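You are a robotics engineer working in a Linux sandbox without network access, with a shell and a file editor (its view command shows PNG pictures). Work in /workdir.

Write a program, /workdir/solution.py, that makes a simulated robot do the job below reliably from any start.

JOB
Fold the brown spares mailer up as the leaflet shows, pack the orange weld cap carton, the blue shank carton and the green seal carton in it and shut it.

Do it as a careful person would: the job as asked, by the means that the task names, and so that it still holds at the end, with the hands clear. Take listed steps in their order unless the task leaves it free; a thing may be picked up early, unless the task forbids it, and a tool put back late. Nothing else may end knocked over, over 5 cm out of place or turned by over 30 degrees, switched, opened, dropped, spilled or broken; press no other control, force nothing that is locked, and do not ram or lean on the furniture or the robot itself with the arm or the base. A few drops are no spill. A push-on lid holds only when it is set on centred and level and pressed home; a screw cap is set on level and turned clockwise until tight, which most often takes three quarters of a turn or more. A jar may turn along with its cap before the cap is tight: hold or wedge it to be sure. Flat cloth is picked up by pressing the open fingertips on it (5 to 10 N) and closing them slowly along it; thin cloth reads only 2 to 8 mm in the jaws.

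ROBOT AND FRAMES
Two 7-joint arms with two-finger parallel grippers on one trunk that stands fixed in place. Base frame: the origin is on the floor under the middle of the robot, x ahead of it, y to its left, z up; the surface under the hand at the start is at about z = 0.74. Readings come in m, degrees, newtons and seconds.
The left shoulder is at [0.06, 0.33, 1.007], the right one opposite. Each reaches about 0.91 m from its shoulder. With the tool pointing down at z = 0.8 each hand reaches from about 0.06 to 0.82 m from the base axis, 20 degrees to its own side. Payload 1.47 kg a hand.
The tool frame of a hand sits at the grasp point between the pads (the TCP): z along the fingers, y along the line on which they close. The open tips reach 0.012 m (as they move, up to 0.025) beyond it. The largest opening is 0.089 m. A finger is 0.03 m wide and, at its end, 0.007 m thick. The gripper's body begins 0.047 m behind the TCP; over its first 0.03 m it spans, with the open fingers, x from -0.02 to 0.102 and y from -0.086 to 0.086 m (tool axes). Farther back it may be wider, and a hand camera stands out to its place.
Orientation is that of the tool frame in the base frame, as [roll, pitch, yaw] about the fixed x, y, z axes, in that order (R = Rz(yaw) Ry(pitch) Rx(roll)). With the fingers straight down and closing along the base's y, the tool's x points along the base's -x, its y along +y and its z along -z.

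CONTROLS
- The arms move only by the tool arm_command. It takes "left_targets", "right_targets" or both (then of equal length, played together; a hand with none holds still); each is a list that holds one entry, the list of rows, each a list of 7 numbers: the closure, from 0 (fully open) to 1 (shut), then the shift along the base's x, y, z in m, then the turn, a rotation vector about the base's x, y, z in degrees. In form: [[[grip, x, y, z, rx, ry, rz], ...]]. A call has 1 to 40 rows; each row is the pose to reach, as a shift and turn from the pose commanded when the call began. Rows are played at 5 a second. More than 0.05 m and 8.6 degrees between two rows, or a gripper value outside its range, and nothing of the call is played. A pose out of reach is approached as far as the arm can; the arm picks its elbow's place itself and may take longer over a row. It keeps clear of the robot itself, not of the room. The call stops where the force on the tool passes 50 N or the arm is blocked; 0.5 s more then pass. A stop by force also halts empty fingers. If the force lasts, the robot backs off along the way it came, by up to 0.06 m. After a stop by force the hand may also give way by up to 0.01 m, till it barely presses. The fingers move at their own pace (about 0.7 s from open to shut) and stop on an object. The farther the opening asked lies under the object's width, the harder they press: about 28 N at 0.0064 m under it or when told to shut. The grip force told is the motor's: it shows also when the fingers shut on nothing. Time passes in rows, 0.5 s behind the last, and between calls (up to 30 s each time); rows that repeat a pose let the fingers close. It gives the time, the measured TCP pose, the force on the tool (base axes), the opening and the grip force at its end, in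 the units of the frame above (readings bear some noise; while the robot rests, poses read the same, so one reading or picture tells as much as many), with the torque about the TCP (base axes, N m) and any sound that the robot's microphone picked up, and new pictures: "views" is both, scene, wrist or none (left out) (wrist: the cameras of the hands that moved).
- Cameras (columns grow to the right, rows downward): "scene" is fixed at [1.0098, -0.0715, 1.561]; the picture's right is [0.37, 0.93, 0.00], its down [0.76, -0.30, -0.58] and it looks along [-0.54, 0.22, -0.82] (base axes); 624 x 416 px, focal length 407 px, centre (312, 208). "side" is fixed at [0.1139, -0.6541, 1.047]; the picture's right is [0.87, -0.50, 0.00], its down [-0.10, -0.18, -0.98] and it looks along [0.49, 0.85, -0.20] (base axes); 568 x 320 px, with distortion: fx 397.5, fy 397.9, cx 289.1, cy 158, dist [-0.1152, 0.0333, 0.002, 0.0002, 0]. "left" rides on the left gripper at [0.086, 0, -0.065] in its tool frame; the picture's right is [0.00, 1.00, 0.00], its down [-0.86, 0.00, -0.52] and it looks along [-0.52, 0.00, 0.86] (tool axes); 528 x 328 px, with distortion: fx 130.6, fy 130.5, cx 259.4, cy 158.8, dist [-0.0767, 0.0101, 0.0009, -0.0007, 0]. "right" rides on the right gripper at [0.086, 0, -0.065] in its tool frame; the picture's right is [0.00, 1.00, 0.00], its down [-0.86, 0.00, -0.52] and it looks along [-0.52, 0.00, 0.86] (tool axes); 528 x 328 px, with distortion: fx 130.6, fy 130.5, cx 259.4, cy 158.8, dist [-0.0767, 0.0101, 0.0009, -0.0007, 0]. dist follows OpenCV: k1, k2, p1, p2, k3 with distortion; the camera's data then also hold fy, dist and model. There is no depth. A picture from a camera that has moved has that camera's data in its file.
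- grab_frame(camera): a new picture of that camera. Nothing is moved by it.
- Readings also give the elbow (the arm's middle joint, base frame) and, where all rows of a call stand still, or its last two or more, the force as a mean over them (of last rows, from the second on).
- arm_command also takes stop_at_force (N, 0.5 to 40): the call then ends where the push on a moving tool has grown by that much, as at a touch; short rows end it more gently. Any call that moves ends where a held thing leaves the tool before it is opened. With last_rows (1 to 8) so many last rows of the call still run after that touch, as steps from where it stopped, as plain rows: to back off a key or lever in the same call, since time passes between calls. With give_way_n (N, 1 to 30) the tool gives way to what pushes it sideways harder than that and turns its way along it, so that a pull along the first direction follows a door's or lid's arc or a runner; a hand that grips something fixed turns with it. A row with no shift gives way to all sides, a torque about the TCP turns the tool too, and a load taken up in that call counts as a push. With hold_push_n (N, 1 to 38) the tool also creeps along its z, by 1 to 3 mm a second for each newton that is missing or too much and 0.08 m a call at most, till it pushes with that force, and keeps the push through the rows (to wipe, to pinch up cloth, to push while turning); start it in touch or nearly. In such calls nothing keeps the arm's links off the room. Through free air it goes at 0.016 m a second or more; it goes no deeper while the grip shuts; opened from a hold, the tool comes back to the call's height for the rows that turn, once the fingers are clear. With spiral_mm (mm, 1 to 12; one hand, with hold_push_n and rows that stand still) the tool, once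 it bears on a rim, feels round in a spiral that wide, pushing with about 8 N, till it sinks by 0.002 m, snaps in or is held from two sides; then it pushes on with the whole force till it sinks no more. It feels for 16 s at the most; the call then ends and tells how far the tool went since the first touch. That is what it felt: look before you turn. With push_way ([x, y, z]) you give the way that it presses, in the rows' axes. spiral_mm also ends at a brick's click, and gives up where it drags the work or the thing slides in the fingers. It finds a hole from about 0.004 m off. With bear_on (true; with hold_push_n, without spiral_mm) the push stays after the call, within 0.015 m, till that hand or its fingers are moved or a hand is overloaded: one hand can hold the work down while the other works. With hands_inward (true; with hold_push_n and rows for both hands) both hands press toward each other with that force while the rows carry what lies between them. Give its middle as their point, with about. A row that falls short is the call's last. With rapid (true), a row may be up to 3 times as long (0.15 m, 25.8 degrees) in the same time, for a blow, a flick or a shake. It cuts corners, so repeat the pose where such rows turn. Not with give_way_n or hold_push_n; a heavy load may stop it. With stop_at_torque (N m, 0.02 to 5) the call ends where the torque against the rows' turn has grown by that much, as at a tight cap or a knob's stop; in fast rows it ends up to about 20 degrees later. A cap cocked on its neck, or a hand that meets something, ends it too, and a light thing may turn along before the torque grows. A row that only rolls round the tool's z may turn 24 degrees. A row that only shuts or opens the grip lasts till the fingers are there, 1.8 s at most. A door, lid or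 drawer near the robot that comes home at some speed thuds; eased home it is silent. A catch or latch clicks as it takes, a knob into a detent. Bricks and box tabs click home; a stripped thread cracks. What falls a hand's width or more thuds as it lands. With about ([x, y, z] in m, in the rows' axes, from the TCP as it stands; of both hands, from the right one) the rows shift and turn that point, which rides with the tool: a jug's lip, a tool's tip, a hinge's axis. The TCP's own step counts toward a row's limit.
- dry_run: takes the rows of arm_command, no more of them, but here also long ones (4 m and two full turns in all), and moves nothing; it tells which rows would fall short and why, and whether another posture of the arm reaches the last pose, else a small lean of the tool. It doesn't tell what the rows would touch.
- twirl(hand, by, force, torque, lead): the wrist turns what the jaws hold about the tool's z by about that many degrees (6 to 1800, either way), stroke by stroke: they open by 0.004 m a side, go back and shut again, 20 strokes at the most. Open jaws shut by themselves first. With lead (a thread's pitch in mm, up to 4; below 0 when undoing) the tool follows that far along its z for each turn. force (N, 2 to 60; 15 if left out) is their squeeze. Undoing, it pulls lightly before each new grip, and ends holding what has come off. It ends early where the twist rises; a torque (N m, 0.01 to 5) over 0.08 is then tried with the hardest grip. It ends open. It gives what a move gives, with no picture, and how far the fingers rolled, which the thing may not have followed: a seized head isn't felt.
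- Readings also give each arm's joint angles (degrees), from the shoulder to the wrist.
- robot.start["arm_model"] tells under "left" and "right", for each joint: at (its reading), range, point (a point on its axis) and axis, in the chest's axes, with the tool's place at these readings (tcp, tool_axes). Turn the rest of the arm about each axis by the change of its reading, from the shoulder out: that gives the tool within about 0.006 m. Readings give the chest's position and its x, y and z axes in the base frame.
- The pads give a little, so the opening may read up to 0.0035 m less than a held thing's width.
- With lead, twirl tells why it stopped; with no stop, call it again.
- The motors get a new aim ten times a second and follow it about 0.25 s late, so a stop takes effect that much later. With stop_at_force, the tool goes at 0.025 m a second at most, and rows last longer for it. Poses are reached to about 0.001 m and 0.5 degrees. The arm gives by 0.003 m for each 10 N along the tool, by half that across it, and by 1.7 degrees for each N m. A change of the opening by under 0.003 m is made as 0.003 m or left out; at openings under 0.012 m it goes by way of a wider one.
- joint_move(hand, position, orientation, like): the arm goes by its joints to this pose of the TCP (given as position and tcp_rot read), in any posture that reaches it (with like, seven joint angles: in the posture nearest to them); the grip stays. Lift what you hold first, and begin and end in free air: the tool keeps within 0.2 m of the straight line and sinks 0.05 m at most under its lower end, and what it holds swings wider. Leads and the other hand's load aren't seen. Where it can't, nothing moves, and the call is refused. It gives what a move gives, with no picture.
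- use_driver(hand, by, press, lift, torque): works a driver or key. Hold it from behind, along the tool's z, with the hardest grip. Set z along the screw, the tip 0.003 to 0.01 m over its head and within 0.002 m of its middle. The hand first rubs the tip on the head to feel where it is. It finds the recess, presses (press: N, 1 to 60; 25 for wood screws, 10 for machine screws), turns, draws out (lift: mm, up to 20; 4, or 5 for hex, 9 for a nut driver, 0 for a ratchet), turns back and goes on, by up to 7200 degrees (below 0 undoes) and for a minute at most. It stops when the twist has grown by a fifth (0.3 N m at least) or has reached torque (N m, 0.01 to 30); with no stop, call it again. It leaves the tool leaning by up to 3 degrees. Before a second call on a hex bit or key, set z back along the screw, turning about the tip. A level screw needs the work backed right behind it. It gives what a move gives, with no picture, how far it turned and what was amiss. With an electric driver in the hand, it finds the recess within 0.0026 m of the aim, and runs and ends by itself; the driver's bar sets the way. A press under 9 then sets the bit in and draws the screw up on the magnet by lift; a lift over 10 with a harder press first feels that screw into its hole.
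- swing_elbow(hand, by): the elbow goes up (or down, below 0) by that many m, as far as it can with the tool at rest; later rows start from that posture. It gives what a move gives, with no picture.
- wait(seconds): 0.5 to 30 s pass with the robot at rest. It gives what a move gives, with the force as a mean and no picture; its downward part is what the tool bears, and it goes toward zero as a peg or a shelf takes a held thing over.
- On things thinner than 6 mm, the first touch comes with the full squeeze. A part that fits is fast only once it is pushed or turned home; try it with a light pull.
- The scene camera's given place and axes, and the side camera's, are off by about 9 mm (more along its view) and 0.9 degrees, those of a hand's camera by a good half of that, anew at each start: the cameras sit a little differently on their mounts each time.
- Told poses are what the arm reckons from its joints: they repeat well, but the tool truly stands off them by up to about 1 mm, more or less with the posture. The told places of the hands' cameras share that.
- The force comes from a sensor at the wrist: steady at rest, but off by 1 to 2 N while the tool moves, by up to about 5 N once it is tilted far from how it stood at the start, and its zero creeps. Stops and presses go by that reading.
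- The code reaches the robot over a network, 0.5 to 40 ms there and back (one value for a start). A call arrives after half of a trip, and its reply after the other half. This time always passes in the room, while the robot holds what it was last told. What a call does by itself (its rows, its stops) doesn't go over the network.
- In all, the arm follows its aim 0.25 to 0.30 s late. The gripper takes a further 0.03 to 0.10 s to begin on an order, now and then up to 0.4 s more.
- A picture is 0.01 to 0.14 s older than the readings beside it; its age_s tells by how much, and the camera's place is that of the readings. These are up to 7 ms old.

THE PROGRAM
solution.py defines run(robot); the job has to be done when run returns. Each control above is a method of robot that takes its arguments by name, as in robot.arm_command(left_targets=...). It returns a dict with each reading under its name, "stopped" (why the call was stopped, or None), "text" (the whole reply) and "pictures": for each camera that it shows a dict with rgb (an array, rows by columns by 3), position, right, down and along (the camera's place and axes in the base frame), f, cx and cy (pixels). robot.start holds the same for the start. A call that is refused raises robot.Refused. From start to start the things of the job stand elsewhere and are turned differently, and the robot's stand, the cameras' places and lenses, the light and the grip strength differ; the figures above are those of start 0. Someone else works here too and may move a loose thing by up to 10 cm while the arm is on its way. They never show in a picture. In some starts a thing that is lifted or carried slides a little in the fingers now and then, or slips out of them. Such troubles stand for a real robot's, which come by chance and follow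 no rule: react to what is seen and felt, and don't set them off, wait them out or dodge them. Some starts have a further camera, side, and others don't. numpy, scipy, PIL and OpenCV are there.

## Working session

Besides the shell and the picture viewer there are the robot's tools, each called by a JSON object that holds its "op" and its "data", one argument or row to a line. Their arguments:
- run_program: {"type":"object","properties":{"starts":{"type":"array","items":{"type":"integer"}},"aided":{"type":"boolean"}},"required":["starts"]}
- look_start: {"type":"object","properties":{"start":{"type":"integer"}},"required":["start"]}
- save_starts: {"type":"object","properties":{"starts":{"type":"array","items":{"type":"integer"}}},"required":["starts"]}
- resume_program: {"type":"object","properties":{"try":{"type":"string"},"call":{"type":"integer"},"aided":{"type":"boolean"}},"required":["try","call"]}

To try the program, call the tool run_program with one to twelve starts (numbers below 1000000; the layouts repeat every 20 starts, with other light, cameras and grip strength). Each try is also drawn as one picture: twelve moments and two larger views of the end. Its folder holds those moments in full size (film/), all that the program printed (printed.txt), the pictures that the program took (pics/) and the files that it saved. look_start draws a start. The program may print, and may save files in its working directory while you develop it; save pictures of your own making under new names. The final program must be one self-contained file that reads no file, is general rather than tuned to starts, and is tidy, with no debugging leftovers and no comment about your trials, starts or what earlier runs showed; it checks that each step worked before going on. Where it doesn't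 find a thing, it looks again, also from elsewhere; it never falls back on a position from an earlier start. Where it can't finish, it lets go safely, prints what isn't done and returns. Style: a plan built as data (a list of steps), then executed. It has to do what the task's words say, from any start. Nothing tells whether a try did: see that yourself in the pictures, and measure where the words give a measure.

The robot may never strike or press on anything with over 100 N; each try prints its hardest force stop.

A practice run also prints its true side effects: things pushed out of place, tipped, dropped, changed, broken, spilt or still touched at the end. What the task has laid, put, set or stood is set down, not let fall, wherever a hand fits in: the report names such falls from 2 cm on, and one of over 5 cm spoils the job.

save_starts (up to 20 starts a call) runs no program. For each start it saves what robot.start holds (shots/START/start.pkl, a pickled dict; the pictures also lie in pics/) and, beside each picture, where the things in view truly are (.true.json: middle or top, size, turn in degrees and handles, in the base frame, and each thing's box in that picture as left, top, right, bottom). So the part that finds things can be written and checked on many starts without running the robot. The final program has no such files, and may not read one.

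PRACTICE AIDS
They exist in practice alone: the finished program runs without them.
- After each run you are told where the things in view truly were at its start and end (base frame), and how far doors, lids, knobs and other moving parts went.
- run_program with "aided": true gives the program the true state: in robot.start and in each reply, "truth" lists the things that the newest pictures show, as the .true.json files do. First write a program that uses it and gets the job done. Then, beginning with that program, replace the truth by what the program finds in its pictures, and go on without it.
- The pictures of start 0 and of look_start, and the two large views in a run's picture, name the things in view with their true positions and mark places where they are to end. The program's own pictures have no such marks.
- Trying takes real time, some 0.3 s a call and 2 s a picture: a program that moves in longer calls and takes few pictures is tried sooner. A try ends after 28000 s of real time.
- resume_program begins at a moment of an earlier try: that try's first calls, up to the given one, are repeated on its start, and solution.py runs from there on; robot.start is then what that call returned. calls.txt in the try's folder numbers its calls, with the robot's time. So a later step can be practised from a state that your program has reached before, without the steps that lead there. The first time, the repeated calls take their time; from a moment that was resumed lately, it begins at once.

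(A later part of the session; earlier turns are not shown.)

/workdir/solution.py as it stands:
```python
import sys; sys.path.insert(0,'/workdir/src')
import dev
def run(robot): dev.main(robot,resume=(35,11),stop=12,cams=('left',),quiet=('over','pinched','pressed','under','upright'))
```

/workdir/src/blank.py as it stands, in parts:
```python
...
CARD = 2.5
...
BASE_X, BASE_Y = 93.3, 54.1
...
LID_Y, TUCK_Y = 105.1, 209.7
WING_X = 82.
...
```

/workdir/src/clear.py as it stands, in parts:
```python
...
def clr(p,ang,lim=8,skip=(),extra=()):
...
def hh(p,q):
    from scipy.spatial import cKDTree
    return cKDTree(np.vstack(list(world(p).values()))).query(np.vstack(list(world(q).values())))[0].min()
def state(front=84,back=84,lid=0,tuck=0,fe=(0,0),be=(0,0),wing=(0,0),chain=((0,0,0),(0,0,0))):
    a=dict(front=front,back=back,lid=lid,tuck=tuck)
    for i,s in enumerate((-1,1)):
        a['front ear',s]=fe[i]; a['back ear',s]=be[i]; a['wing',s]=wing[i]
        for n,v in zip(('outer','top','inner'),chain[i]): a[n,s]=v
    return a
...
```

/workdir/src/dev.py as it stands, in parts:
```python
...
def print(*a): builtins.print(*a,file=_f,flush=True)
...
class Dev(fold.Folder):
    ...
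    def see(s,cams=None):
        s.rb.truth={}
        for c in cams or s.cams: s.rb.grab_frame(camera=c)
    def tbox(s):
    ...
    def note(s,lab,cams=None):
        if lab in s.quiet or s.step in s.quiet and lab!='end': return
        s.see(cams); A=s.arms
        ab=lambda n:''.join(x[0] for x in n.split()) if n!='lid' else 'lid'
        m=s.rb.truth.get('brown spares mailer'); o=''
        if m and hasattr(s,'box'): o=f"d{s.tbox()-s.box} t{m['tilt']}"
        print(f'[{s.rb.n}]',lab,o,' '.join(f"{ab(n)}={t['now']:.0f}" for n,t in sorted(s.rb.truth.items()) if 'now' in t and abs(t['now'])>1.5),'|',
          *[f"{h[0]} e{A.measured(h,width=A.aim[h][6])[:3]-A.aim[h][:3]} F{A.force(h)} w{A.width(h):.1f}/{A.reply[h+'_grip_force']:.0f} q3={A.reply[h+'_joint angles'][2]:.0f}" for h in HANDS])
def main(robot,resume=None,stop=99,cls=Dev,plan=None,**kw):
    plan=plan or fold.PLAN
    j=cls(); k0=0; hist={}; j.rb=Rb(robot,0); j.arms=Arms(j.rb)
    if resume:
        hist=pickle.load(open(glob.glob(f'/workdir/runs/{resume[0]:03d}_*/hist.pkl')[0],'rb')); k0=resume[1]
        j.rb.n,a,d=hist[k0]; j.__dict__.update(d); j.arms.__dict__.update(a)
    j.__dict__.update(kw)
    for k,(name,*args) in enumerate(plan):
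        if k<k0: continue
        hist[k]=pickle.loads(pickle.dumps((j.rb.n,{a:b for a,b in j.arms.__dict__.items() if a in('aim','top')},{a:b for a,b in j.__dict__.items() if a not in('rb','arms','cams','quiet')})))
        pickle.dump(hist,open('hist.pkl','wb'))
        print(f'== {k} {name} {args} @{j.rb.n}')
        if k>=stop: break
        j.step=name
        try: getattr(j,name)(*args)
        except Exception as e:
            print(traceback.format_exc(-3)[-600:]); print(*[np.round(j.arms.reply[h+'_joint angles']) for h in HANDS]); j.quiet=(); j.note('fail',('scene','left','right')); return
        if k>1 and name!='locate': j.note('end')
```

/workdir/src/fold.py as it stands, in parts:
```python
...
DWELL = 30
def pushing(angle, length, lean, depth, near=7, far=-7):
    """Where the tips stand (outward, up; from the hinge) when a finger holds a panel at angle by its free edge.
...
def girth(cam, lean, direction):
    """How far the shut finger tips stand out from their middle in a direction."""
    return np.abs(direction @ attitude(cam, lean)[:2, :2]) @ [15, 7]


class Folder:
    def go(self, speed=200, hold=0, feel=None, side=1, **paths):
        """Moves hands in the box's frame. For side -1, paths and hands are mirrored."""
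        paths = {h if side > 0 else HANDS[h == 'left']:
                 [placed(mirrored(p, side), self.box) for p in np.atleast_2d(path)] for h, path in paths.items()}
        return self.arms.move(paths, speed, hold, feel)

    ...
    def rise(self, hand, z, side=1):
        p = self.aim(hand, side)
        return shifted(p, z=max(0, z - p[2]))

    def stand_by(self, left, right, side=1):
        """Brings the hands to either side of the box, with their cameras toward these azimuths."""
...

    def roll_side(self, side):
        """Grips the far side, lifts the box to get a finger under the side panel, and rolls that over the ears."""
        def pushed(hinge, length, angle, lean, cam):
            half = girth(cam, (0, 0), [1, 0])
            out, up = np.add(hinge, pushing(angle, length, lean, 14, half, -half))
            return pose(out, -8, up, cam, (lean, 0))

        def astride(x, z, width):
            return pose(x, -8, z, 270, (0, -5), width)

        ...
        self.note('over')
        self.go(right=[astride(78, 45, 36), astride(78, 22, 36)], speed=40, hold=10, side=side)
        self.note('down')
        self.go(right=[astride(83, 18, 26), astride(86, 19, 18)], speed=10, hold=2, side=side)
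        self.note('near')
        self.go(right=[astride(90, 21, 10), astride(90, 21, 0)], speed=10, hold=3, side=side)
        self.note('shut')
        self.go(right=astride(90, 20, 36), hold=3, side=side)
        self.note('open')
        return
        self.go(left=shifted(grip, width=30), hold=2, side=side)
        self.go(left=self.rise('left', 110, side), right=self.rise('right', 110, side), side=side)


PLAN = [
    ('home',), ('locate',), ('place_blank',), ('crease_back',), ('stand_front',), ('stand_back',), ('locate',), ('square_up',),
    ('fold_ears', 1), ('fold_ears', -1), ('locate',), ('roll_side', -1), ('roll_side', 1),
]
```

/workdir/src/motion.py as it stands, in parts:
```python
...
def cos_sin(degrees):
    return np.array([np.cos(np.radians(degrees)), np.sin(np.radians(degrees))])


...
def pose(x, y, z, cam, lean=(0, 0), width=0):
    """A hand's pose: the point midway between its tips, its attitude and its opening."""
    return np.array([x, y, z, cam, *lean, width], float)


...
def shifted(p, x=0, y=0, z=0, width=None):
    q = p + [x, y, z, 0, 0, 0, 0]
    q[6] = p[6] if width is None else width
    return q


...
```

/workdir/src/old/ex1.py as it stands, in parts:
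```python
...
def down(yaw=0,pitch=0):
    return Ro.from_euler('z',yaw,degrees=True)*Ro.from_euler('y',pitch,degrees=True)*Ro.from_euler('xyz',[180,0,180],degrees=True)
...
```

```bash
cd /workdir/src; python3 - <<'EOF'
s=open('fold.py').read()
a=s.index("        self.note('open')"); b=s.index("PLAN = [")
s=s[:a]+'''        self.note('open')
        self.go(right=[astride(90, 66, 36), astride(89, 66, 0)], speed=80, hold=2, side=side)
        for z in (52, 48, 44, 40):
            self.go(right=astride(89, z, 0), speed=15, hold=2, side=side)
            import dev; dev.print([k for k in self.arms.reply if 'left' not in k and 'right' not in k], self.arms.reply['text'][:60])
            self.note('top')
        self.go(right=astride(89, 70, 0), left=shifted(grip, z=-5), side=side)
        self.go(left=shifted(grip, z=-5, width=34), hold=2, side=side)
        self.go(left=self.rise('left', 80, side), side=side)


'''+s[b:]
open('fold.py','w').write(s)
EOF
cd ..; ./D "resume=(35,11),stop=13,cams=('left',),quiet=('over','pinched','pressed','under','upright','down','near')"; sed -i 's/        s.see(cams); A=s.arms/        s.see(cams or (("right",) if s.cams==("work",) and s.side>0 else ("left",) if s.cams==("work",) else None)); A=s.arms/; s/^        j.step=name/        j.step=name; j.side=args[0] if args and args[0] in (1,-1) else 1/; s/for c in cams or s.cams: s.rb/for c in cams or s.cams: s.rb/' src/dev.py; sed -i "s/cams=('left',)/cams=('work',)/" solution.py; sed -i "s/if a not in('rb','arms','cams','quiet')/if a not in('rb','arms','cams','quiet','side')/" src/dev.py
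```

```text
(no output)
```

{"op": "resume_program", "data": {
  "try": "035_start11",
  "call": 83,
  "aided": true
}}

```text
start 11: the program ran to its end; ended at 300 s after 62 calls; force stops 0; side effects: none; picture: runs/044_start11/film.png
truly, at the start (base frame, m): brown spares mailer middle [0.445, 0.05, 0.741], turned -99.0 degrees; orange weld cap carton middle [0.409, 0.374, 0.753], turned 71.0 degrees; brown spares mailer inside top [0.449, 0.05, 0.743], turned -99.0 degrees; blue shank carton middle [0.387, -0.355, 0.753], turned 2.0 degrees; green seal carton middle [0.615, 0.353, 0.75], turned -17.0 degrees; brown spares mailer right wall top middle [0.422, -0.096, 0.741], turned to 0.0 degrees (shut 90.0, open 0.0); brown spares mailer right inner wall middle [0.418, -0.124, 0.741], turned to 0.0 degrees (shut 90.0, open 0.0); brown spares mailer right outer wall middle [0.427, -0.067, 0.741], turned to -0.0 degrees (shut 90.0, open 0.0); brown spares mailer right back ear middle [0.505, -0.074, 0.741], turned to 0.0 degrees (shut 90.0, open 0.0); brown spares mailer right front ear middle [0.35, -0.049, 0.741], turned to -0.0 degrees (shut 90.0, open 0.0); brown spares mailer left inner wall middle [0.473, 0.224, 0.741], turned to 0.0 degrees (shut 90.0, open 0.0); brown spares mailer right lid wing middle [0.586, -0.074, 0.741], turned to 0.0 degrees (shut 90.0, open 0.0); brown spares mailer left wall top middle [0.468, 0.196, 0.741], turned to 0.0 degrees (shut 90.0, open 0.0); brown spares mailer back wall middle [0.524, 0.038, 0.741], turned to -0.0 degrees (shut 90.0, open 0.0); brown spares mailer left back ear middle [0.54, 0.15, 0.741], turned to 0.0 degrees (shut 90.0, open 0.0); brown spares mailer left outer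 wall middle [0.464, 0.168, 0.741], turned to -0.0 degrees (shut 90.0, open 0.0)
truly, at the end (base frame, m): brown spares mailer middle [0.403, 0.029, 0.741], turned -90.0 degrees; orange weld cap carton middle [0.409, 0.374, 0.753], turned 71.0 degrees; brown spares mailer inside top [0.407, 0.029, 0.743], turned -90.0 degrees; blue shank carton middle [0.387, -0.355, 0.753], turned 2.0 degrees; green seal carton middle [0.615, 0.353, 0.75], turned -17.0 degrees; brown spares mailer right wall top middle [0.404, -0.062, 0.792], turned to 92.9 degrees (shut 90.0, open 0.0); brown spares mailer left wall top middle [0.403, 0.119, 0.792], turned to 92.0 degrees (shut 90.0, open 0.0); brown spares mailer left lid wing middle [0.458, 0.129, 0.846], turned to 0.2 degrees (shut 90.0, open 0.0); brown spares mailer right inner wall middle [0.404, -0.058, 0.767], turned to 86.3 degrees (shut 90.0, open 0.0); brown spares mailer right outer wall middle [0.404, -0.065, 0.767], turned to 89.4 degrees (shut 90.0, open 0.0); brown spares mailer right front ear middle [0.373, -0.062, 0.766], turned to 89.5 degrees (shut 90.0, open 0.0); brown spares mailer right lid wing middle [0.459, -0.072, 0.846], turned to 0.0 degrees (shut 90.0, open 0.0); brown spares mailer left outer wall middle [0.403, 0.122, 0.767], turned to 89.4 degrees (shut 90.0, open 0.0); brown spares mailer left inner wall middle [0.403, 0.115, 0.767], turned to 87.2 degrees (shut 90.0, open 0.0); brown spares mailer right back ear middle [0.435, -0.061, 0.766], turned to 89.5 degrees (shut 90.0, open 0.0); brown spares mailer lid middle [0.458, 0.029, 0.845], turned to 0.7 degrees (shut 90.0, open 0.0)
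truly, parts that move: brown spares mailer right wall top turns from 90 (shut) to 0 (open) degrees: 0 at the start, -0.1 to 99.2 on the way, 92.9 at the end; brown spares mailer right inner wall turns from 90 (shut) to 0 (open) degrees: 0 at the start, 0 to 107.1 on the way, 86.3 at the end; brown spares mailer right outer wall turns from 90 (shut) to 0 (open) degrees: -0 at the start, -0 to 90.6 on the way, 89.4 at the end; brown spares mailer right back ear turns from 90 (shut) to 0 (open) degrees: 0 at the start, 0 to 90.1 on the way, 89.5 at the end; brown spares mailer right front ear turns from 90 (shut) to 0 (open) degrees: -0 at the start, -0 to 90.2 on the way, 89.5 at the end; brown spares mailer left inner wall turns from 90 (shut) to 0 (open) degrees: 0 at the start, 0 to 109.5 on the way, 87.2 at the end; brown spares mailer right lid wing turns from 90 (shut) to 0 (open) degrees: 0 at the start, 0 to 0 on the way, 0 at the end; brown spares mailer left wall top turns from 90 (shut) to 0 (open) degrees: 0 at the start, -0.1 to 98.6 on the way, 92 at the end
```

```bash
cd /workdir; ./L | cut -c1-260
```

```text
== 11 roll_side [-1] @83
[100] shut d[0. 1. 0.] t0 lbe=90 lfe=90 liw=110 low=90 lwt=71 rbe=90 rfe=90 | l e[-0.4 -0.1 -0.1] F[-1. -0.5 0.9] w9.2/14 q3=-4 r e[-0.1 0.1 0.8] F[-0.3 0.2 3.2] w3.2/24 q3=-10
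[102] open d[0. 1. 0.] t0 lbe=90 lfe=90 liw=102 low=90 lwt=77 rbe=90 rfe=90 | l e[-0.3 -0.1 -0.4] F[0.2 0.1 0.3] w35.6/0 q3=-4 r e[0.1 0.1 1.] F[-0.2 0.3 3.2] w2.7/23 q3=-10
 ! 104 heard: click, click
['stopped', 'text', 't', 'chest position', 'chest axes', 'heard', 'truth', 'pictures'] t: 248.2
left_position: [0.3911, 0.1177, 0.8198]
left_tcp_ro
[105] top d[0. 1. 0.] t0 lbe=90 lfe=90 liw=98 low=90 lwt=81 rbe=90 rfe=90 | l e[1.4 0.2 3.5] F[-0.3 -2.6 8.6] w0.0/21 q3=-3 r e[0.2 -0. 0.9] F[-0.4 0.8 2.8] w3.2/24 q3=-10
['stopped', 'text', 't', 'chest position', 'chest axes', 'truth', 'pictures'] t: 249.6
left_position: [0.391, 0.1174, 0.819]
left_tcp_rot:
[107] top d[0. 1. 0.] t0 lbe=90 lfe=90 liw=94 low=90 lwt=86 rbe=90 rfe=90 | l e[1.7 0.1 6.7] F[-1. -4.8 15.1] w0.0/20 q3=-3 r e[0.2 0.1 0.9] F[-0.5 1.4 2.5] w3.2/24 q3=-10
['stopped', 'text', 't', 'chest position', 'chest axes', 'truth', 'pictures'] t: 251.0
left_position: [0.3912, 0.1171, 0.8183]
left_tcp_ro
[109] top d[0. 1. 0.] t0 lbe=90 lfe=90 low=90 lwt=94 rbe=90 rfe=90 | l e[2. 0.2 10.] F[-3.1 -7.1 22.2] w0.0/21 q3=-3 r e[0.2 -0. 0.8] F[-0.4 2.3 2.2] w3.2/24 q3=-10
['stopped', 'text', 't', 'chest position', 'chest axes', 'truth', 'pictures'] t: 252.4
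left_position: [0.3914, 0.1171, 0.8182]
left_tcp_ro
[111] top d[0. 1. 0.] t0 lbe=90 lfe=90 low=91 lwt=94 rbe=90 rfe=90 | l e[2. 0.4 13.9] F[-6.2 -10.2 31.6] w0.0/21 q3=-3 r e[0.2 -0. 0.7] F[-0.4 3. 1.7] w2.7/25 q3=-10
[115] end d[0. 1. 0.] t0 lbe=89 lfe=89 liw=86 low=89 lwt=93 rbe=84 rfe=86 | l e[0.3 0.1 0.3] F[0.5 0.3 0.6] w0.0/22 q3=-3 r e[0.3 -0.5 0.2] F[0. 0.6 -0.4] w34.0/0 q3=-9
== 12 roll_side [1] @115
[130] shut d[2. 3. 0.] t0 lbe=90 liw=87 low=90 lwt=93 rbe=90 rfe=90 riw=107 row=90 rwt=73 | l e[1.4 2.1 4.6] F[-0.8 0.1 8.3] w9.7/27 q3=-5 r e[1.5 -0.8 -0.8] F[2.9 -0.1 0.1] w9.2/27 q3=-24
[132] open d[2. 3. 0.] t0 lbe=90 liw=87 low=90 lwt=93 rbe=90 rfe=90 riw=101 row=90 rwt=78 | l e[1.6 1.8 4.4] F[-0.5 -0.5 8.2] w9.7/27 q3=-5 r e[-0. -0.3 -0.2] F[0.3 0.3 -0.] w36.5/0 q3=-24
 ! 134 heard: click, click
['stopped', 'text', 't', 'chest position', 'chest axes', 'heard', 'truth', 'pictures'] t: 292.7
left_position: [0.3991, 0.1184, 0.7792]
left_tcp_ro
[135] top d[2. 3. 0.] t0 lbe=90 liw=87 low=90 lwt=94 rbe=90 rfe=90 riw=98 row=90 rwt=81 | l e[1.7 1.7 4.1] F[-0.1 -0.5 7.5] w9.7/27 q3=-5 r e[-1. -0. 3.5] F[0.8 -1.5 7.2] w0.0/21 q3=-24
['stopped', 'text', 't', 'chest position', 'chest axes', 'truth', 'pictures'] t: 294.1
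left_position: [0.3994, 0.1185, 0.7792]
left_tcp_ro
[137] top d[2. 3. 0.] t0 lbe=90 liw=87 low=90 lwt=94 rbe=90 rfe=90 riw=92 row=90 rwt=87 | l e[1.6 2. 4.1] F[-0.1 -0.1 7.] w9.7/27 q3=-5 r e[-0.9 -0.1 6.6] F[2.1 -4. 14.3] w0.0/21 q3=-24
['stopped', 'text', 't', 'chest position', 'chest axes', 'truth', 'pictures'] t: 295.5
left_position: [0.3994, 0.1185, 0.7791]
left_tcp_ro
[139] top d[2. 3. 0.] t0 lbe=90 liw=87 low=90 lwt=94 rbe=90 rfe=90 riw=87 row=90 rwt=94 | l e[1.6 2. 4.] F[-0. 0.3 6.5] w9.7/27 q3=-5 r e[-1.3 -0. 10.1] F[4.6 -6.2 21.5] w0.0/21 q3=-24
['stopped', 'text', 't', 'chest position', 'chest axes', 'truth', 'pictures'] t: 296.9
left_position: [0.3994, 0.1185, 0.7789]
left_tcp_ro
[141] top d[2. 3. 0.] t0 lbe=90 liw=87 low=90 lwt=94 rbe=90 rfe=90 riw=86 row=91 rwt=94 | l e[1.6 2. 3.8] F[0. 0.8 5.9] w9.7/27 q3=-5 r e[-1.3 -0. 13.9] F[7.8 -9. 30.8] w0.0/21 q3=-24
[145] end d[1. 2. 0.] t0 lbe=89 liw=87 low=89 lwt=92 rbe=90 rfe=90 riw=86 row=89 rwt=93 | l e[0.3 -0.2 0.4] F[-0.1 0.2 0.2] w34.3/0 q3=-4 r e[0.1 -0.5 -0.2] F[0.1 0.5 -0.1] w0.0/20 q3=-24
```

```bash
cd /workdir/src
python3 - <<'EOF'
s=open('fold.py').read()
a=s.index("        self.go(right=[astride(90, 66, 36)"); b=s.index("PLAN = [")
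s=s[:a]+'''        self.go(right=[astride(90, 66, 36), astride(89, 66, 0)], speed=80, hold=2, side=side)
        self.go(right=astride(89, 39, 0), speed=20, hold=3, side=side)
        self.note('top')
        self.go(right=astride(89, 70, 0), left=shifted(grip, z=-5), side=side)
        self.go(left=shifted(grip, z=-5, width=34), hold=2, side=side)
        self.go(left=self.rise('left', 80, side), side=side)

    def fold_tuck(self, most=165):
        """Grips the lid by its left wing and folds the tuck flap over."""
        def pushed(angle):
            lean = np.interp(angle, [60, 150], [0, -28])
            out, up = pushing(90 + angle, 44, lean, 12)
            return pose(15, BASE_Y + out, TUCK_Y - BASE_Y + up, 180, (0, lean))

        grip = pose(-72, BASE_Y, 97, 180, (-50, 0))
        outside = shifted(grip, x=-70, z=58, width=44)
        path = [pushed(a) for a in np.linspace(0, most, 12)]
        self.stand_by(180, 180)
        self.go(left=outside, right=[pose(250, 0, 240, 180), shifted(path[0], y=25, z=50)])
        self.go(left=shifted(grip, width=44), right=shifted(path[0], y=25), speed=60)
        self.go(left=grip, hold=3)
        self.note('pinched')
        self.go(right=path, speed=60, hold=DWELL)
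        self.note('pressed')
        self.go(right=path[:5:-1] + [shifted(path[6], y=-10, z=60)], speed=100)
        self.go(left=shifted(grip, width=44), hold=2)
        self.go(left=outside, right=pose(250, 0, 220, 180), speed=120)

    def fold_wing(self, side, most=155):
        """Clamps the tuck flap to the lid and folds a wing over."""
        def pushed(angle):
            along, normal = cos_sin(-angle), cos_sin(90 - angle)
            lean = 0, np.interp(angle, [40, 120], [0, -12])
            spot = 32 * along + (girth(20, lean, normal) + CARD / 2) * normal
            return pose(*spot + [WING_X, BASE_Y], 108, 20, lean)

        def astride(z, width):
            return pose(-42, BASE_Y + min(5, width / 2) - width / 2 - CARD / 2, z, 180, (-12, 0), width)

        path = [pushed(a) for a in np.linspace(0, most, 12)]
        self.stand_by(180, 20, side)
        self.go(left=[pose(-250, 0, 200, 180), astride(200, 36), astride(175, 36)],
                right=[shifted(path[0], x=90, y=20), shifted(path[0], x=40, y=20)], side=side)
        self.go(left=astride(122, 36), right=shifted(path[0], y=20), speed=40, side=side)
        self.note('astride')
        self.go(left=[astride(122, 10), astride(122, 0)], speed=10, hold=3, side=side)
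        self.note('pinched')
        self.go(right=path, speed=60, hold=DWELL, side=side)
        self.note('pressed')
        self.go(right=path[:4:-1] + [shifted(path[5], x=70)], speed=100, side=side)
        self.go(left=[astride(122, 10), astride(122, 60)], speed=30, hold=2, side=side)
        self.go(left=astride(200, 60), speed=100, side=side)

    def shut(self):
        """One hand steadies the front wall and guides the tuck flap in, the other swings the lid down."""
        def pushed(angle, x=-45):
            out, up = pushing(90 + angle, TUCK_Y - LID_Y, 0, 16)
            return pose(x, BASE_Y + out, LID_Y - BASE_Y + up, 180, (-10, 0))

        guide = pose(50, -BASE_Y - 11, 50, 270, (0, -15))
        self.stand_by(180, 270)
        self.go(left=[pose(-250, 0, 200, 180), shifted(pushed(0), y=25, z=60)], right=shifted(guide, y=-10, z=40))
        self.go(left=shifted(pushed(0), y=25), right=shifted(guide, z=4), speed=60)
        self.go(right=shifted(guide, z=-6), speed=20, hold=1)
        self.note('guide', ('left', 'right'))
        for a, b in ((0, 40), (40, 62), (62, 72), (72, 80)):
            self.go(left=[pushed(c) for c in np.linspace(a, b, 5)], speed=50)
            self.note('lid', ('left',))
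        self.go(right=[shifted(guide, z=4), shifted(guide, x=150, y=-40, z=40)], speed=100)
        for z in (0, -4, -8):
            self.go(left=shifted(pushed(90), z=z), speed=20, hold=DWELL if z == -8 else 2)
            self.note('lid', ('left',))
        self.go(left=self.rise('left', 170), speed=60)
        self.note('off', ('left',))


'''+s[b:]
s=s.replace("('roll_side', 1),\n","('roll_side', 1),\n    ('locate',), ('fold_tuck',), ('fold_wing', 1), ('fold_wing', -1), ('locate',), ('shut',),\n")
s=s.replace("    def roll_side","    def roll_side")
open('fold.py','w').write(s)
EOF
python3 fake.py fold_tuck fold_wing shut | cut -c1-250 | grep -v ears
cat > /tmp/t2.py <<'EOF'
import sys; sys.path.insert(0,'/workdir/src')
from clear import *
from fold import *
def S(**k): return state(90,90,fe=(90,90),be=(90,90),chain=((90,90,90),)*2,**k)
def pushed(angle):
    lean = np.interp(angle, [60, 150], [0, -28])
    out, up = pushing(90 + angle, 44, lean, 12)
    return pose(15, BASE_Y + out, TUCK_Y - BASE_Y + up, 180, (0, lean))
grip = pose(-72, BASE_Y, 97, 180, (-50, 0))
print(clr(grip,S(tuck=175),10),'|',clr(shifted(grip,width=44),S(),10))
for a in (0,45,90,130,165): print(a,clr(pushed(a),S(tuck=a),12),round(hh(pushed(a),grip)))
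def pushed(angle):
    along, normal = cos_sin(-angle), cos_sin(90 - angle)
    lean = 0, np.interp(angle, [40, 120], [0, -12])
    spot = 32 * along + (girth(20, lean, normal) + CARD / 2) * normal
    return pose(*spot + [WING_X, BASE_Y], 108, 20, lean)
grip=pose(-42,53,122,180,(-12,0))
for a in (0,45,90,130,155): print(a,clr(pushed(a),S(tuck=180,wing=(0,a)),12),round(hh(pushed(a),grip)))
print(clr(shifted(grip,y=-25,width=60),S(tuck=105,wing=(95,95)),10))
guide = pose(50, -BASE_Y - 11, 50, 270, (0, -15))
for a in (0,30,60,70,80):
    out, up = pushing(90 + a, TUCK_Y - LID_Y, 0, 16); p=pose(-45, BASE_Y + out, LID_Y - BASE_Y + up, 180, (-10, 0)); s=S(tuck=100,wing=(92,92),lid=a)
    print(a,clr(p,s,8),'|',clr(guide,s,8),round(hh(p,guide)))
EOF
python3 /tmp/t2.py
```

```text
190 fold_tuck l: q4 138..150 q5 -8..73 q6 38..62 q7 -163..102 r: q4 96..149 q5 -42..0 q6 30..72 q7 -163..-10  
190 fold_wing 1 l: q4 125..150 q5 0..60 q6 41..63 q7 51..115 r: q4 122..149 q5 -14..0 q6 34..67 q7 -75..120  
190 fold_wing -1 l: q4 124..150 q5 -13..13 q6 33..53 q7 82..118 r: q4 122..149 q5 -3..15 q6 40..63 q7 85..118  
190 shut l: q4 115..150 q5 -3..17 q6 27..62 q7 82..121 r: q4 125..176 q5 -30..12 q6 23..53 q7 -165..118  
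370 fold_tuck l: q4 124..137 q5 -7..69 q6 38..63 q7 -165..100 r: q4 80..136 q5 -39..0 q6 28..77 q7 -165..-18  
370 fold_wing 1 l: q4 111..137 q5 0..59 q6 44..63 q7 53..111 r: q4 107..136 q5 -12..0 q6 35..65 q7 -78..114  
370 fold_wing -1 l: q4 109..137 q5 -11..13 q6 34..56 q7 80..112 r: q4 109..136 q5 -2..15 q6 42..62 q7 82..114  
370 shut l: q4 100..137 q5 -2..17 q6 31..61 q7 80..115 r: q4 112..166 q5 -27..13 q6 22..56 q7 -168..114  
tip/lid:-1 tip/tuck:0 tip/wing-:-1 knuckle/wing-:3 body/wing-:6 | body/wing-:5
0 tip/tuck:-0 68
45 tip/tuck:0 62
90 tip/tuck:-0 43
130 tip/tuck:0 28
165 tip/lid:6 tip/tuck:-0 21
0 tip/wing+:-1 knuckle/wing+:8 55
45 tip/wing+:-1 knuckle/wing+:10 58
90 knuckle/lid:11 knuckle/tuck:11 tip/wing+:-1 knuckle/wing+:12 40
130 tip/wing+:-1 14
155 tip/lid:7 knuckle/lid:6 tip/tuck:7 knuckle/tuck:6 tip/wing+:-1 2
tip/lid:3 knuckle/lid:8 tip/tuck:3 knuckle/tuck:8
0 tip/lid:-0 tip/tuck:-1 | tip/front:-0 68
30 tip/lid:-1 tip/tuck:3 | tip/front:-0 34
60 tip/lid:-1 | tip/front:-0 tip/tuck:0 10
70 tip/lid:-1 | tip/front:-0 tip/tuck:-1 8
80 tip/lid:-1 | tip/front:-0 tip/lid:5 tip/tuck:0 7
```

```bash
cd /workdir/src; for f in fold.py /tmp/t2.py; do sed -i 's/lean = 0, np.interp(angle, \[40, 120\], \[0, -12\])/lean = np.interp(angle, [40, 120], [4, 12]), np.interp(angle, [40, 120], [-3, -15])/; s/pose(-42, BASE_Y + min(5, width \/ 2) - width \/ 2 - CARD \/ 2, z, 180, (-12, 0), width)/pose(-46, BASE_Y + min(5, width \/ 2) - width \/ 2 - CARD \/ 2, z, 180, (-15, 0), width)/; s/pose(-42,53,122,180,(-12,0))/pose(-46,53,122,180,(-15,0))/; s/x=-45):/x=-50):/; s/pose(-45, BASE_Y + out/pose(-50, BASE_Y + out/; s/up, 180, (-10, 0))/up, 180, (-18, 0))/; s/guide = pose(50,/guide = pose(54,/' $f; done; python3 /tmp/t2.py | tail -11; python3 fake.py fold_wing | grep -v ears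 | cut -c1-200; cd ..; ./D "resume=(44,13),stop=19,cams=('work',)"; tail -3 runs/044_start11/calls.txt; python3 -c "
import pickle; print(pickle.load(open('runs/044_start11/hist.pkl','rb')).keys())"
```

```text
0 tip/wing+:-1 knuckle/wing+:9 73
45 tip/wing+:-1 78
90 tip/wing+:-0 69
130 tip/wing+:-1 48
155 tip/lid:7 knuckle/lid:6 tip/tuck:7 knuckle/tuck:6 tip/wing+:-1 knuckle/wing+:10 33
tip/lid:3 knuckle/lid:7 tip/tuck:3 knuckle/tuck:7
0 tip/lid:-0 tip/tuck:-1 | tip/front:-0 79
30 tip/lid:-1 tip/tuck:3 | tip/front:-0 52
60 tip/lid:-1 | tip/front:-0 tip/tuck:0 34
70 tip/lid:-1 | tip/front:-0 tip/tuck:-1 32
80 tip/lid:-1 | tip/front:-0 tip/lid:5 tip/tuck:0 32
190 fold_wing 1 l: q4 127..150 q5 0..60 q6 39..63 q7 51..111 r: q4 127..150 q5 -0..7 q6 18..67 q7 -75..106  
190 fold_wing -1 l: q4 129..152 q5 -0..16 q6 18..52 q7 80..111 r: q4 125..149 q5 -0..20 q6 33..63 q7 85..114  
370 fold_wing 1 l: q4 113..137 q5 0..59 q6 43..63 q7 53..108 r: q4 113..138 q5 -0..8 q6 20..65 q7 -78..97  
370 fold_wing -1 l: q4 115..140 q5 -0..17 q6 20..54 q7 79..108 r: q4 111..136 q5 -0..19 q6 34..62 q7 82..110  
143 299.0 s arm_command
144 299.9 s arm_command
145 300.0 s grab_frame
dict_keys([0, 1, 2, 3, 4, 5, 6, 7, 8, 9, 10, 11, 12])
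```

```bash
cd /workdir/src; python3 - <<'EOF'
s=open('dev.py').read()
s=s.replace("        j.rb.n,a,d=hist[k0];","        if k0 not in hist: hist[k0]=(resume[2],{},hist[max(hist)][2])\n        j.rb.n,a,d=hist[k0];")
s=s.replace("enumerate(plan):","enumerate(plan+[('done',)]):").replace("if k>=stop: break","if k>=stop or name=='done': break")
open('dev.py','w').write(s)
EOF
cd ..; ./D "resume=(44,13,145),stop=19,cams=('work',)"
```

```text
(no output)
```

{"op": "resume_program", "data": {
  "try": "044_start11",
  "call": 145,
  "aided": true
}}

```text
start 11: the program ran to its end; ended at 430 s after 66 calls; force stops 0; side effects: none; picture: runs/045_start11/film.png
truly, at the start (base frame, m): brown spares mailer middle [0.445, 0.05, 0.741], turned -99.0 degrees; orange weld cap carton middle [0.409, 0.374, 0.753], turned 71.0 degrees; brown spares mailer inside top [0.449, 0.05, 0.743], turned -99.0 degrees; blue shank carton middle [0.387, -0.355, 0.753], turned 2.0 degrees; green seal carton middle [0.615, 0.353, 0.75], turned -17.0 degrees; brown spares mailer right wall top middle [0.422, -0.096, 0.741], turned to 0.0 degrees (shut 90.0, open 0.0); brown spares mailer right inner wall middle [0.418, -0.124, 0.741], turned to 0.0 degrees (shut 90.0, open 0.0); brown spares mailer right outer wall middle [0.427, -0.067, 0.741], turned to -0.0 degrees (shut 90.0, open 0.0); brown spares mailer right back ear middle [0.505, -0.074, 0.741], turned to 0.0 degrees (shut 90.0, open 0.0); brown spares mailer right front ear middle [0.35, -0.049, 0.741], turned to -0.0 degrees (shut 90.0, open 0.0); brown spares mailer left inner wall middle [0.473, 0.224, 0.741], turned to 0.0 degrees (shut 90.0, open 0.0); brown spares mailer right lid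 wing middle [0.586, -0.074, 0.741], turned to 0.0 degrees (shut 90.0, open 0.0); brown spares mailer left wall top middle [0.468, 0.196, 0.741], turned to 0.0 degrees (shut 90.0, open 0.0); brown spares mailer back wall middle [0.524, 0.038, 0.741], turned to -0.0 degrees (shut 90.0, open 0.0); brown spares mailer left back ear middle [0.54, 0.15, 0.741], turned to 0.0 degrees (shut 90.0, open 0.0); brown spares mailer left outer wall middle [0.464, 0.168, 0.741], turned to -0.0 degrees (shut 90.0, open 0.0)
truly, at the end (base frame, m): brown spares mailer middle [0.337, 0.025, 0.742], turned -43.0 degrees; orange weld cap carton middle [0.409, 0.374, 0.753], turned 71.0 degrees; brown spares mailer inside top [0.339, 0.027, 0.743], turned -43.0 degrees; blue shank carton middle [0.387, -0.355, 0.753], turned 2.0 degrees; green seal carton middle [0.615, 0.353, 0.75], turned -17.0 degrees; brown spares mailer tuck flap middle [0.341, 0.029, 0.883], turned to 104.0 degrees (shut 90.0, open 0.0); brown spares mailer lid middle [0.363, 0.054, 0.843], turned to 14.2 degrees (shut 90.0, open 0.0); brown spares mailer left lid wing middle [0.286, 0.101, 0.84], turned to 67.8 degrees (shut 90.0, open 0.0); brown spares mailer right lid wing middle [0.418, -0.019, 0.84], turned to 65.0 degrees (shut 90.0, open 0.0); brown spares mailer back wall middle [0.373, 0.064, 0.767], turned to 91.0 degrees (shut 90.0, open 0.0); brown spares mailer right front ear middle [0.383, -0.059, 0.765], turned to 89.5 degrees (shut 90.0, open 0.0); brown spares mailer left wall top middle [0.27, 0.085, 0.792], turned to 95.0 degrees (shut 90.0, open 0.0); brown spares mailer front wall middle [0.3, -0.015, 0.767], turned to 90.9 degrees (shut 90.0, open 0.0); brown spares mailer right wall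 top middle [0.403, -0.036, 0.792], turned to 95.0 degrees (shut 90.0, open 0.0); brown spares mailer right outer wall middle [0.406, -0.039, 0.767], turned to 89.5 degrees (shut 90.0, open 0.0); brown spares mailer left inner wall middle [0.273, 0.083, 0.767], turned to 85.2 degrees (shut 90.0, open 0.0)
truly, parts that move: brown spares mailer right wall top turns from 90 (shut) to 0 (open) degrees: 0 at the start, -0.1 to 99.2 on the way, 95 at the end; brown spares mailer right inner wall turns from 90 (shut) to 0 (open) degrees: 0 at the start, 0 to 107.1 on the way, 85.2 at the end; brown spares mailer right outer wall turns from 90 (shut) to 0 (open) degrees: -0 at the start, -0 to 90.6 on the way, 89.5 at the end; brown spares mailer right back ear turns from 90 (shut) to 0 (open) degrees: 0 at the start, 0 to 90.1 on the way, 89.5 at the end; brown spares mailer right front ear turns from 90 (shut) to 0 (open) degrees: -0 at the start, -0 to 90.2 on the way, 89.5 at the end; brown spares mailer left inner wall turns from 90 (shut) to 0 (open) degrees: 0 at the start, 0 to 109.5 on the way, 85.2 at the end; brown spares mailer right lid wing turns from 90 (shut) to 0 (open) degrees: 0 at the start, 0 to 123.6 on the way, 65 at the end; brown spares mailer left wall top turns from 90 (shut) to 0 (open) degrees: 0 at the start, -0.1 to 98.6 on the way, 95 at the end
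```

```bash
cd /workdir; sed -i "s/; s\/ \\\\\]\/\]\/g'/; s\/ \\\\]\/]\/g; s\/ [lr][bf]e=\\\\(89\\\\|90\\\\)\/\/g; s\/ [lr]ow=\\\\(89\\\\|90\\\\)\/\/g; s\/ [lr]iw=8[5-9]\/\/g; s\/ [lr]wt=9[0-5]\/\/g'/" L; cat L; ./L | cut -c1-260
```

```text
#!/bin/bash
cat $(ls -d /workdir/runs/* | tail -${1:-1} | head -1)/log.txt | sed 's/  */ /g; s/\[ /[/g; s/ \]/]/g; s/ [lr][bf]e=\(89\|90\)//g; s/ [lr]ow=\(89\|90\)//g; s/ [lr]iw=8[5-9]//g; s/ [lr]wt=9[0-5]//g'
== 13 locate [] @145
== 14 fold_tuck [] @146
[152] pinched d[0. -1. 0.] t0 bw=89 fw=89 | l e[-0.4 0.3 -1.3] F[1.6 1.3 -0.6] w2.7/24 q3=7 r e[0.1 -0.2 0.5] F[0.1 0.4 -0.2] w0.0/20 q3=-11
[155] pressed d[0. -3. 0.] t5 bw=90 lid=4 tf=150 | l e[-0.4 0.6 -1.5] F[0.7 3. -1.] w3.2/24 q3=7 r e[-1.9 -1.7 2.7] F[-0. -2.6 4.5] w0.0/20 q3=-9
[159] end d[0. 0. 0.] t0 bw=90 fw=89 tf=89 | l e[-0.9 -0.1 -0.8] F[1.5 1.5 -1.1] w44.0/0 q3=1 r e[0.6 0.2 -0.3] F[-0.1 0.3 0.1] w0.0/20 q3=-26
== 15 fold_wing [1] @159
[163] astride d[0. 2. 0.] t1 bw=90 tf=130 | l e[-0.7 0.2 -1.2] F[0.4 -0.2 1.4] w36.5/1 q3=26 r e[-0.3 0. 0.6] F[-0.4 0.6 0.] w0.0/20 q3=-3
[165] pinched d[-4. 1. -1.] t2 bw=90 tf=172 | l e[-0.5 0.2 -0.9] F[0.2 0.4 -0.3] w9.2/19 q3=25 r e[-0.2 -0.1 0.6] F[-0.2 0.5 -0.2] w0.0/20 q3=-3
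[168] pressed d[-14. 8. 1.] t2 lid=3 rlw=124 tf=172 | l e[-11.1 5.2 -0.9] F[-16.5 5.1 -0.2] w9.2/18 q3=25 r e[9.3 -1.8 -1.6] F[17.1 -5.6 4.] w0.0/20 q3=2
[172] end d[-1. 3. -1.] t0 rlw=72 tf=104 | l e[-0.3 0.2 -0.7] F[0.2 0.1 -0.4] w59.7/0 q3=25 r e[0.3 -0.3 0.2] F[0.1 0.5 -0.1] w0.0/20 q3=-5
== 16 fold_wing [-1] @172
[176] astride d[-1. 4. 0.] t0 bw=90 rlw=72 tf=131 | l e[0. 0.1 -0.5] F[0.4 0.6 0.] w0.0/20 q3=20 r e[0.5 -0.2 0.4] F[0.2 0.3 0.7] w36.5/1 q3=2
[178] pinched d[1. 1. 1.] t1 bw=90 rlw=72 tf=172 | l e[-0.3 0. -0.6] F[0.4 0.3 0.1] w0.0/20 q3=20 r e[0.4 -0.1 0.4] F[-0.3 0.2 0.] w8.4/20 q3=1
[181] pressed d[10. 9. -1.] t1 bw=90 llw=128 rlw=72 tf=172 | l e[-7. -1.7 -2.3] F[-14.4 -4.9 3.5] w0.0/20 q3=25 r e[10.4 5.6 -0.2] F[14.3 4.9 -0.2] w8.4/20 q3=0
[185] end d[0. 3. 0.] t0 fw=89 llw=75 rlw=72 tf=104 | l e[0.1 0.6 -0.3] F[0.5 0.2 0.2] w0.0/20 q3=15 r e[0.2 -0.4 0.4] F[-0.2 0.4 -0.4] w59.9/0 q3=2
== 17 locate [] @185
== 18 shut [] @186
[193] guide d[-1. 0. 0.] t0 bw=90 fw=90 llw=75 rlw=72 tf=104 | l e[-0.7 0.4 -0.9] F[0.7 0.4 -0.2] w0.0/20 q3=22 r e[-0.8 1. 5.2] F[2.5 -1. 9.9] w0.0/20 q3=-16
[195] lid d[-1. 0. 0.] t3 fw=91 llw=75 lid=31 rlw=71 tf=104 | l e[-0.6 5. 6.6] F[0.6 6.1 10.6] w0.0/20 q3=24 r e[-0.8 -0.2 5.2] F[2.4 -3.1 10.3] w0.0/21 q3=-16
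[197] lid d[-2. -2. 2.] t3 fw=92 liw=84 llw=73 lwt=96 lid=32 riw=84 rlw=69 rwt=96 tf=104 | l e[-1.2 22.3 31.2] F[-5.5 19.4 44.1] w0.0/20 q3=24 r e[-0.8 -1.5 5.2] F[3.2 -5.4 11.7] w0.0/21 q3=-16
[199] lid d[-18. -39. 32.] t0 bw=92 fw=92 llw=71 lid=31 rlw=67 tf=104 | l e[-1.7 6.7 8.3] F[-4.5 6.2 13.6] w0.0/20 q3=25 r e[-0.8 -0.2 6.1] F[4.5 -3.9 12.5] w0.0/21 q3=-16
[201] lid d[-18. -39. 32.] t0 bw=92 fw=92 llw=69 lid=31 rlw=65 tf=104 | l e[-2.2 12.8 15.4] F[-8.7 10.6 24.3] w0.0/20 q3=25 r e[-0.8 -0.2 6.] F[4.7 -4.2 13.2] w0.0/21 q3=-16
[204] lid d[3. -68. 48.] t0 bw=91 llw=68 lid=14 rlw=65 tf=104 | l e[-0.4 0. -0.7] F[0.3 0.6 -0.3] w0.0/20 q3=26 r e[-0.2 -0.1 -0.4] F[-0.4 0.5 -0.1] w0.0/22 q3=-24
[206] lid d[4. -69. 48.] t0 bw=91 llw=68 lid=14 rlw=65 tf=104 | l e[-0.5 0.1 -1.1] F[0.1 0.8 -0.3] w0.0/20 q3=26 r e[-0.2 -0.1 -0.3] F[-0.4 0.5 -0.1] w0.0/21 q3=-24
[208] lid d[4. -69. 47.] t0 bw=91 llw=68 lid=14 rlw=65 tf=104 | l e[-0.5 0.7 -0.9] F[0.5 0.4 -0.2] w0.0/20 q3=26 r e[-0.2 -0.1 -0.3] F[-0.4 0.4 -0.1] w0.0/22 q3=-24
[210] off d[4. -69. 47.] t0 bw=91 fw=91 llw=68 lid=14 rlw=65 tf=104 | l e[-1.1 0.3 -1.2] F[0.6 0. -0.2] w0.0/20 q3=23 r e[-0.2 -0.1 -0.3] F[-0.4 0.5 -0.1] w0.0/22 q3=-24
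[211] end d[4. -69. 47.] t0 bw=91 fw=91 llw=68 lid=14 rlw=65 tf=104 | l e[-1.1 0.3 -1.2] F[0.6 0. -0.2] w0.0/20 q3=23 r e[-0.2 -0.1 -0.3] F[-0.4 0.5 -0.1] w0.0/22 q3=-24
== 19 done [] @211
```

```bash
cd /workdir/src; python3 - <<'EOF'
s=open('fold.py').read()
a=s.index("    def fold_wing"); b=s.index("    def shut")
s=s[:a]+'''    def fold_wing(self, side, most=160):
        """Grips the front wall and folds a wing over, low down and under the tuck flap."""
        def pushed(angle):
            along, normal = cos_sin(-angle), cos_sin(90 - angle)
            cam, lean = 20, (np.interp(angle, [30, 120], [12, 32]), np.interp(angle, [20, 120], [8, -12]))
            spot = np.interp(angle, [60, 130], [33, 26]) * along + (girth(cam, lean, normal) + CARD / 2) * normal
            return pose(*spot + [WING_X, BASE_Y], 97, cam, lean)

        grip = pose(-50, -BASE_Y, 24, 180, (-12, 0))
        path = [pushed(a) for a in np.linspace(0, most, 12)]
        self.stand_by(180, 20, side)
        self.go(left=shifted(grip, z=60, width=30), right=[shifted(path[0], x=90, y=20), shifted(path[0], x=45, y=20)], side=side)
        self.go(left=shifted(grip, width=30), right=shifted(path[0], y=20), speed=50, side=side)
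        self.go(left=grip, hold=3, side=side)
        self.go(right=path[:5], speed=60, side=side)
        self.note('half')
        self.go(right=path[5:], speed=60, hold=DWELL, side=side)
        self.note('pressed')
        self.go(right=path[:4:-1] + [shifted(path[5], x=70)], speed=100, side=side)
        self.go(left=shifted(grip, width=30), hold=2, side=side)
        self.go(left=shifted(grip, z=60, width=30), side=side)

'''+s[b:]
open('fold.py','w').write(s)
EOF
python3 fake.py fold_wing | cut -c1-250 | grep -v ears
cat > /tmp/t2.py <<'EOF'
import sys; sys.path.insert(0,'/workdir/src')
from clear import *
from fold import *
def S(**k): return state(90,90,fe=(90,90),be=(90,90),chain=((90,90,90),)*2,**k)
def pushed(angle):
    along, normal = cos_sin(-angle), cos_sin(90 - angle)
    cam, lean = 20, (np.interp(angle, [30, 120], [12, 32]), np.interp(angle, [20, 120], [8, -12]))
    spot = np.interp(angle, [60, 130], [33, 26]) * along + (girth(cam, lean, normal) + CARD / 2) * normal
    return pose(*spot + [WING_X, BASE_Y], 97, cam, lean)
grip=pose(-50, -BASE_Y, 24, 180, (-12, 0))
for a in (0,45,90,110,130,145,160): print(a,pushed(a)[:3],clr(pushed(a),S(tuck=104,wing=(0,a)),12),round(hh(pushed(a),grip)))
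print(clr(shifted(grip,width=30),S(tuck=105,wing=(95,95)),15), clr(shifted(grip,z=60,width=30),S(tuck=105,wing=(95,95)),15))
EOF
python3 /tmp/t2.py
```

```text
190 fold_wing 1 l: q4 138..152 q5 0..60 q6 20..62 q7 51..115 r: q4 120..149 q5 -0..71 q6 20..67 q7 -75..85  
190 fold_wing -1 l: q4 121..151 q5 -0..70 q6 22..53 q7 37..117 r: q4 147..150 q5 -0..33 q6 20..46 q7 60..118  
370 fold_wing 1 l: q4 124..140 q5 0..59 q6 25..63 q7 53..109 r: q4 104..136 q5 -0..65 q6 24..65 q7 -78..82  
370 fold_wing -1 l: q4 105..138 q5 -0..65 q6 26..58 q7 38..111 r: q4 134..138 q5 -0..32 q6 25..46 q7 59..112  
0 [115.   66.8  97. ] tip/wing+:-1 knuckle/wing+:5 134
45 [117.6  43.1  97. ] tip/wing+:-0 knuckle/wing+:11 131
90 [98.1 24.1 97. ] tip/wing+:0 110
110 [86.4 22.7 97. ] knuckle/tuck:12 tip/wing+:0 99
130 [74.6 26.3 97. ] knuckle/lid:9 tip/tuck:8 knuckle/tuck:3 tip/wing+:-0 90
145 [66.2 31.3 97. ] tip/lid:7 knuckle/lid:3 tip/tuck:6 knuckle/tuck:-1 tip/wing+:0 knuckle/wing+:6 84
160 [60.7 36.7 97. ] tip/lid:1 knuckle/lid:-1 tip/tuck:8 knuckle/tuck:-1 tip/wing+:-1 knuckle/wing+:1 82
tip/front:14 body/tuck:12 knuckle/wing-:2 body/wing-:13 tip/top-:14 tip/inner-:14 knuckle/tuck:1 body/tuck:15 knuckle/wing-:6
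```

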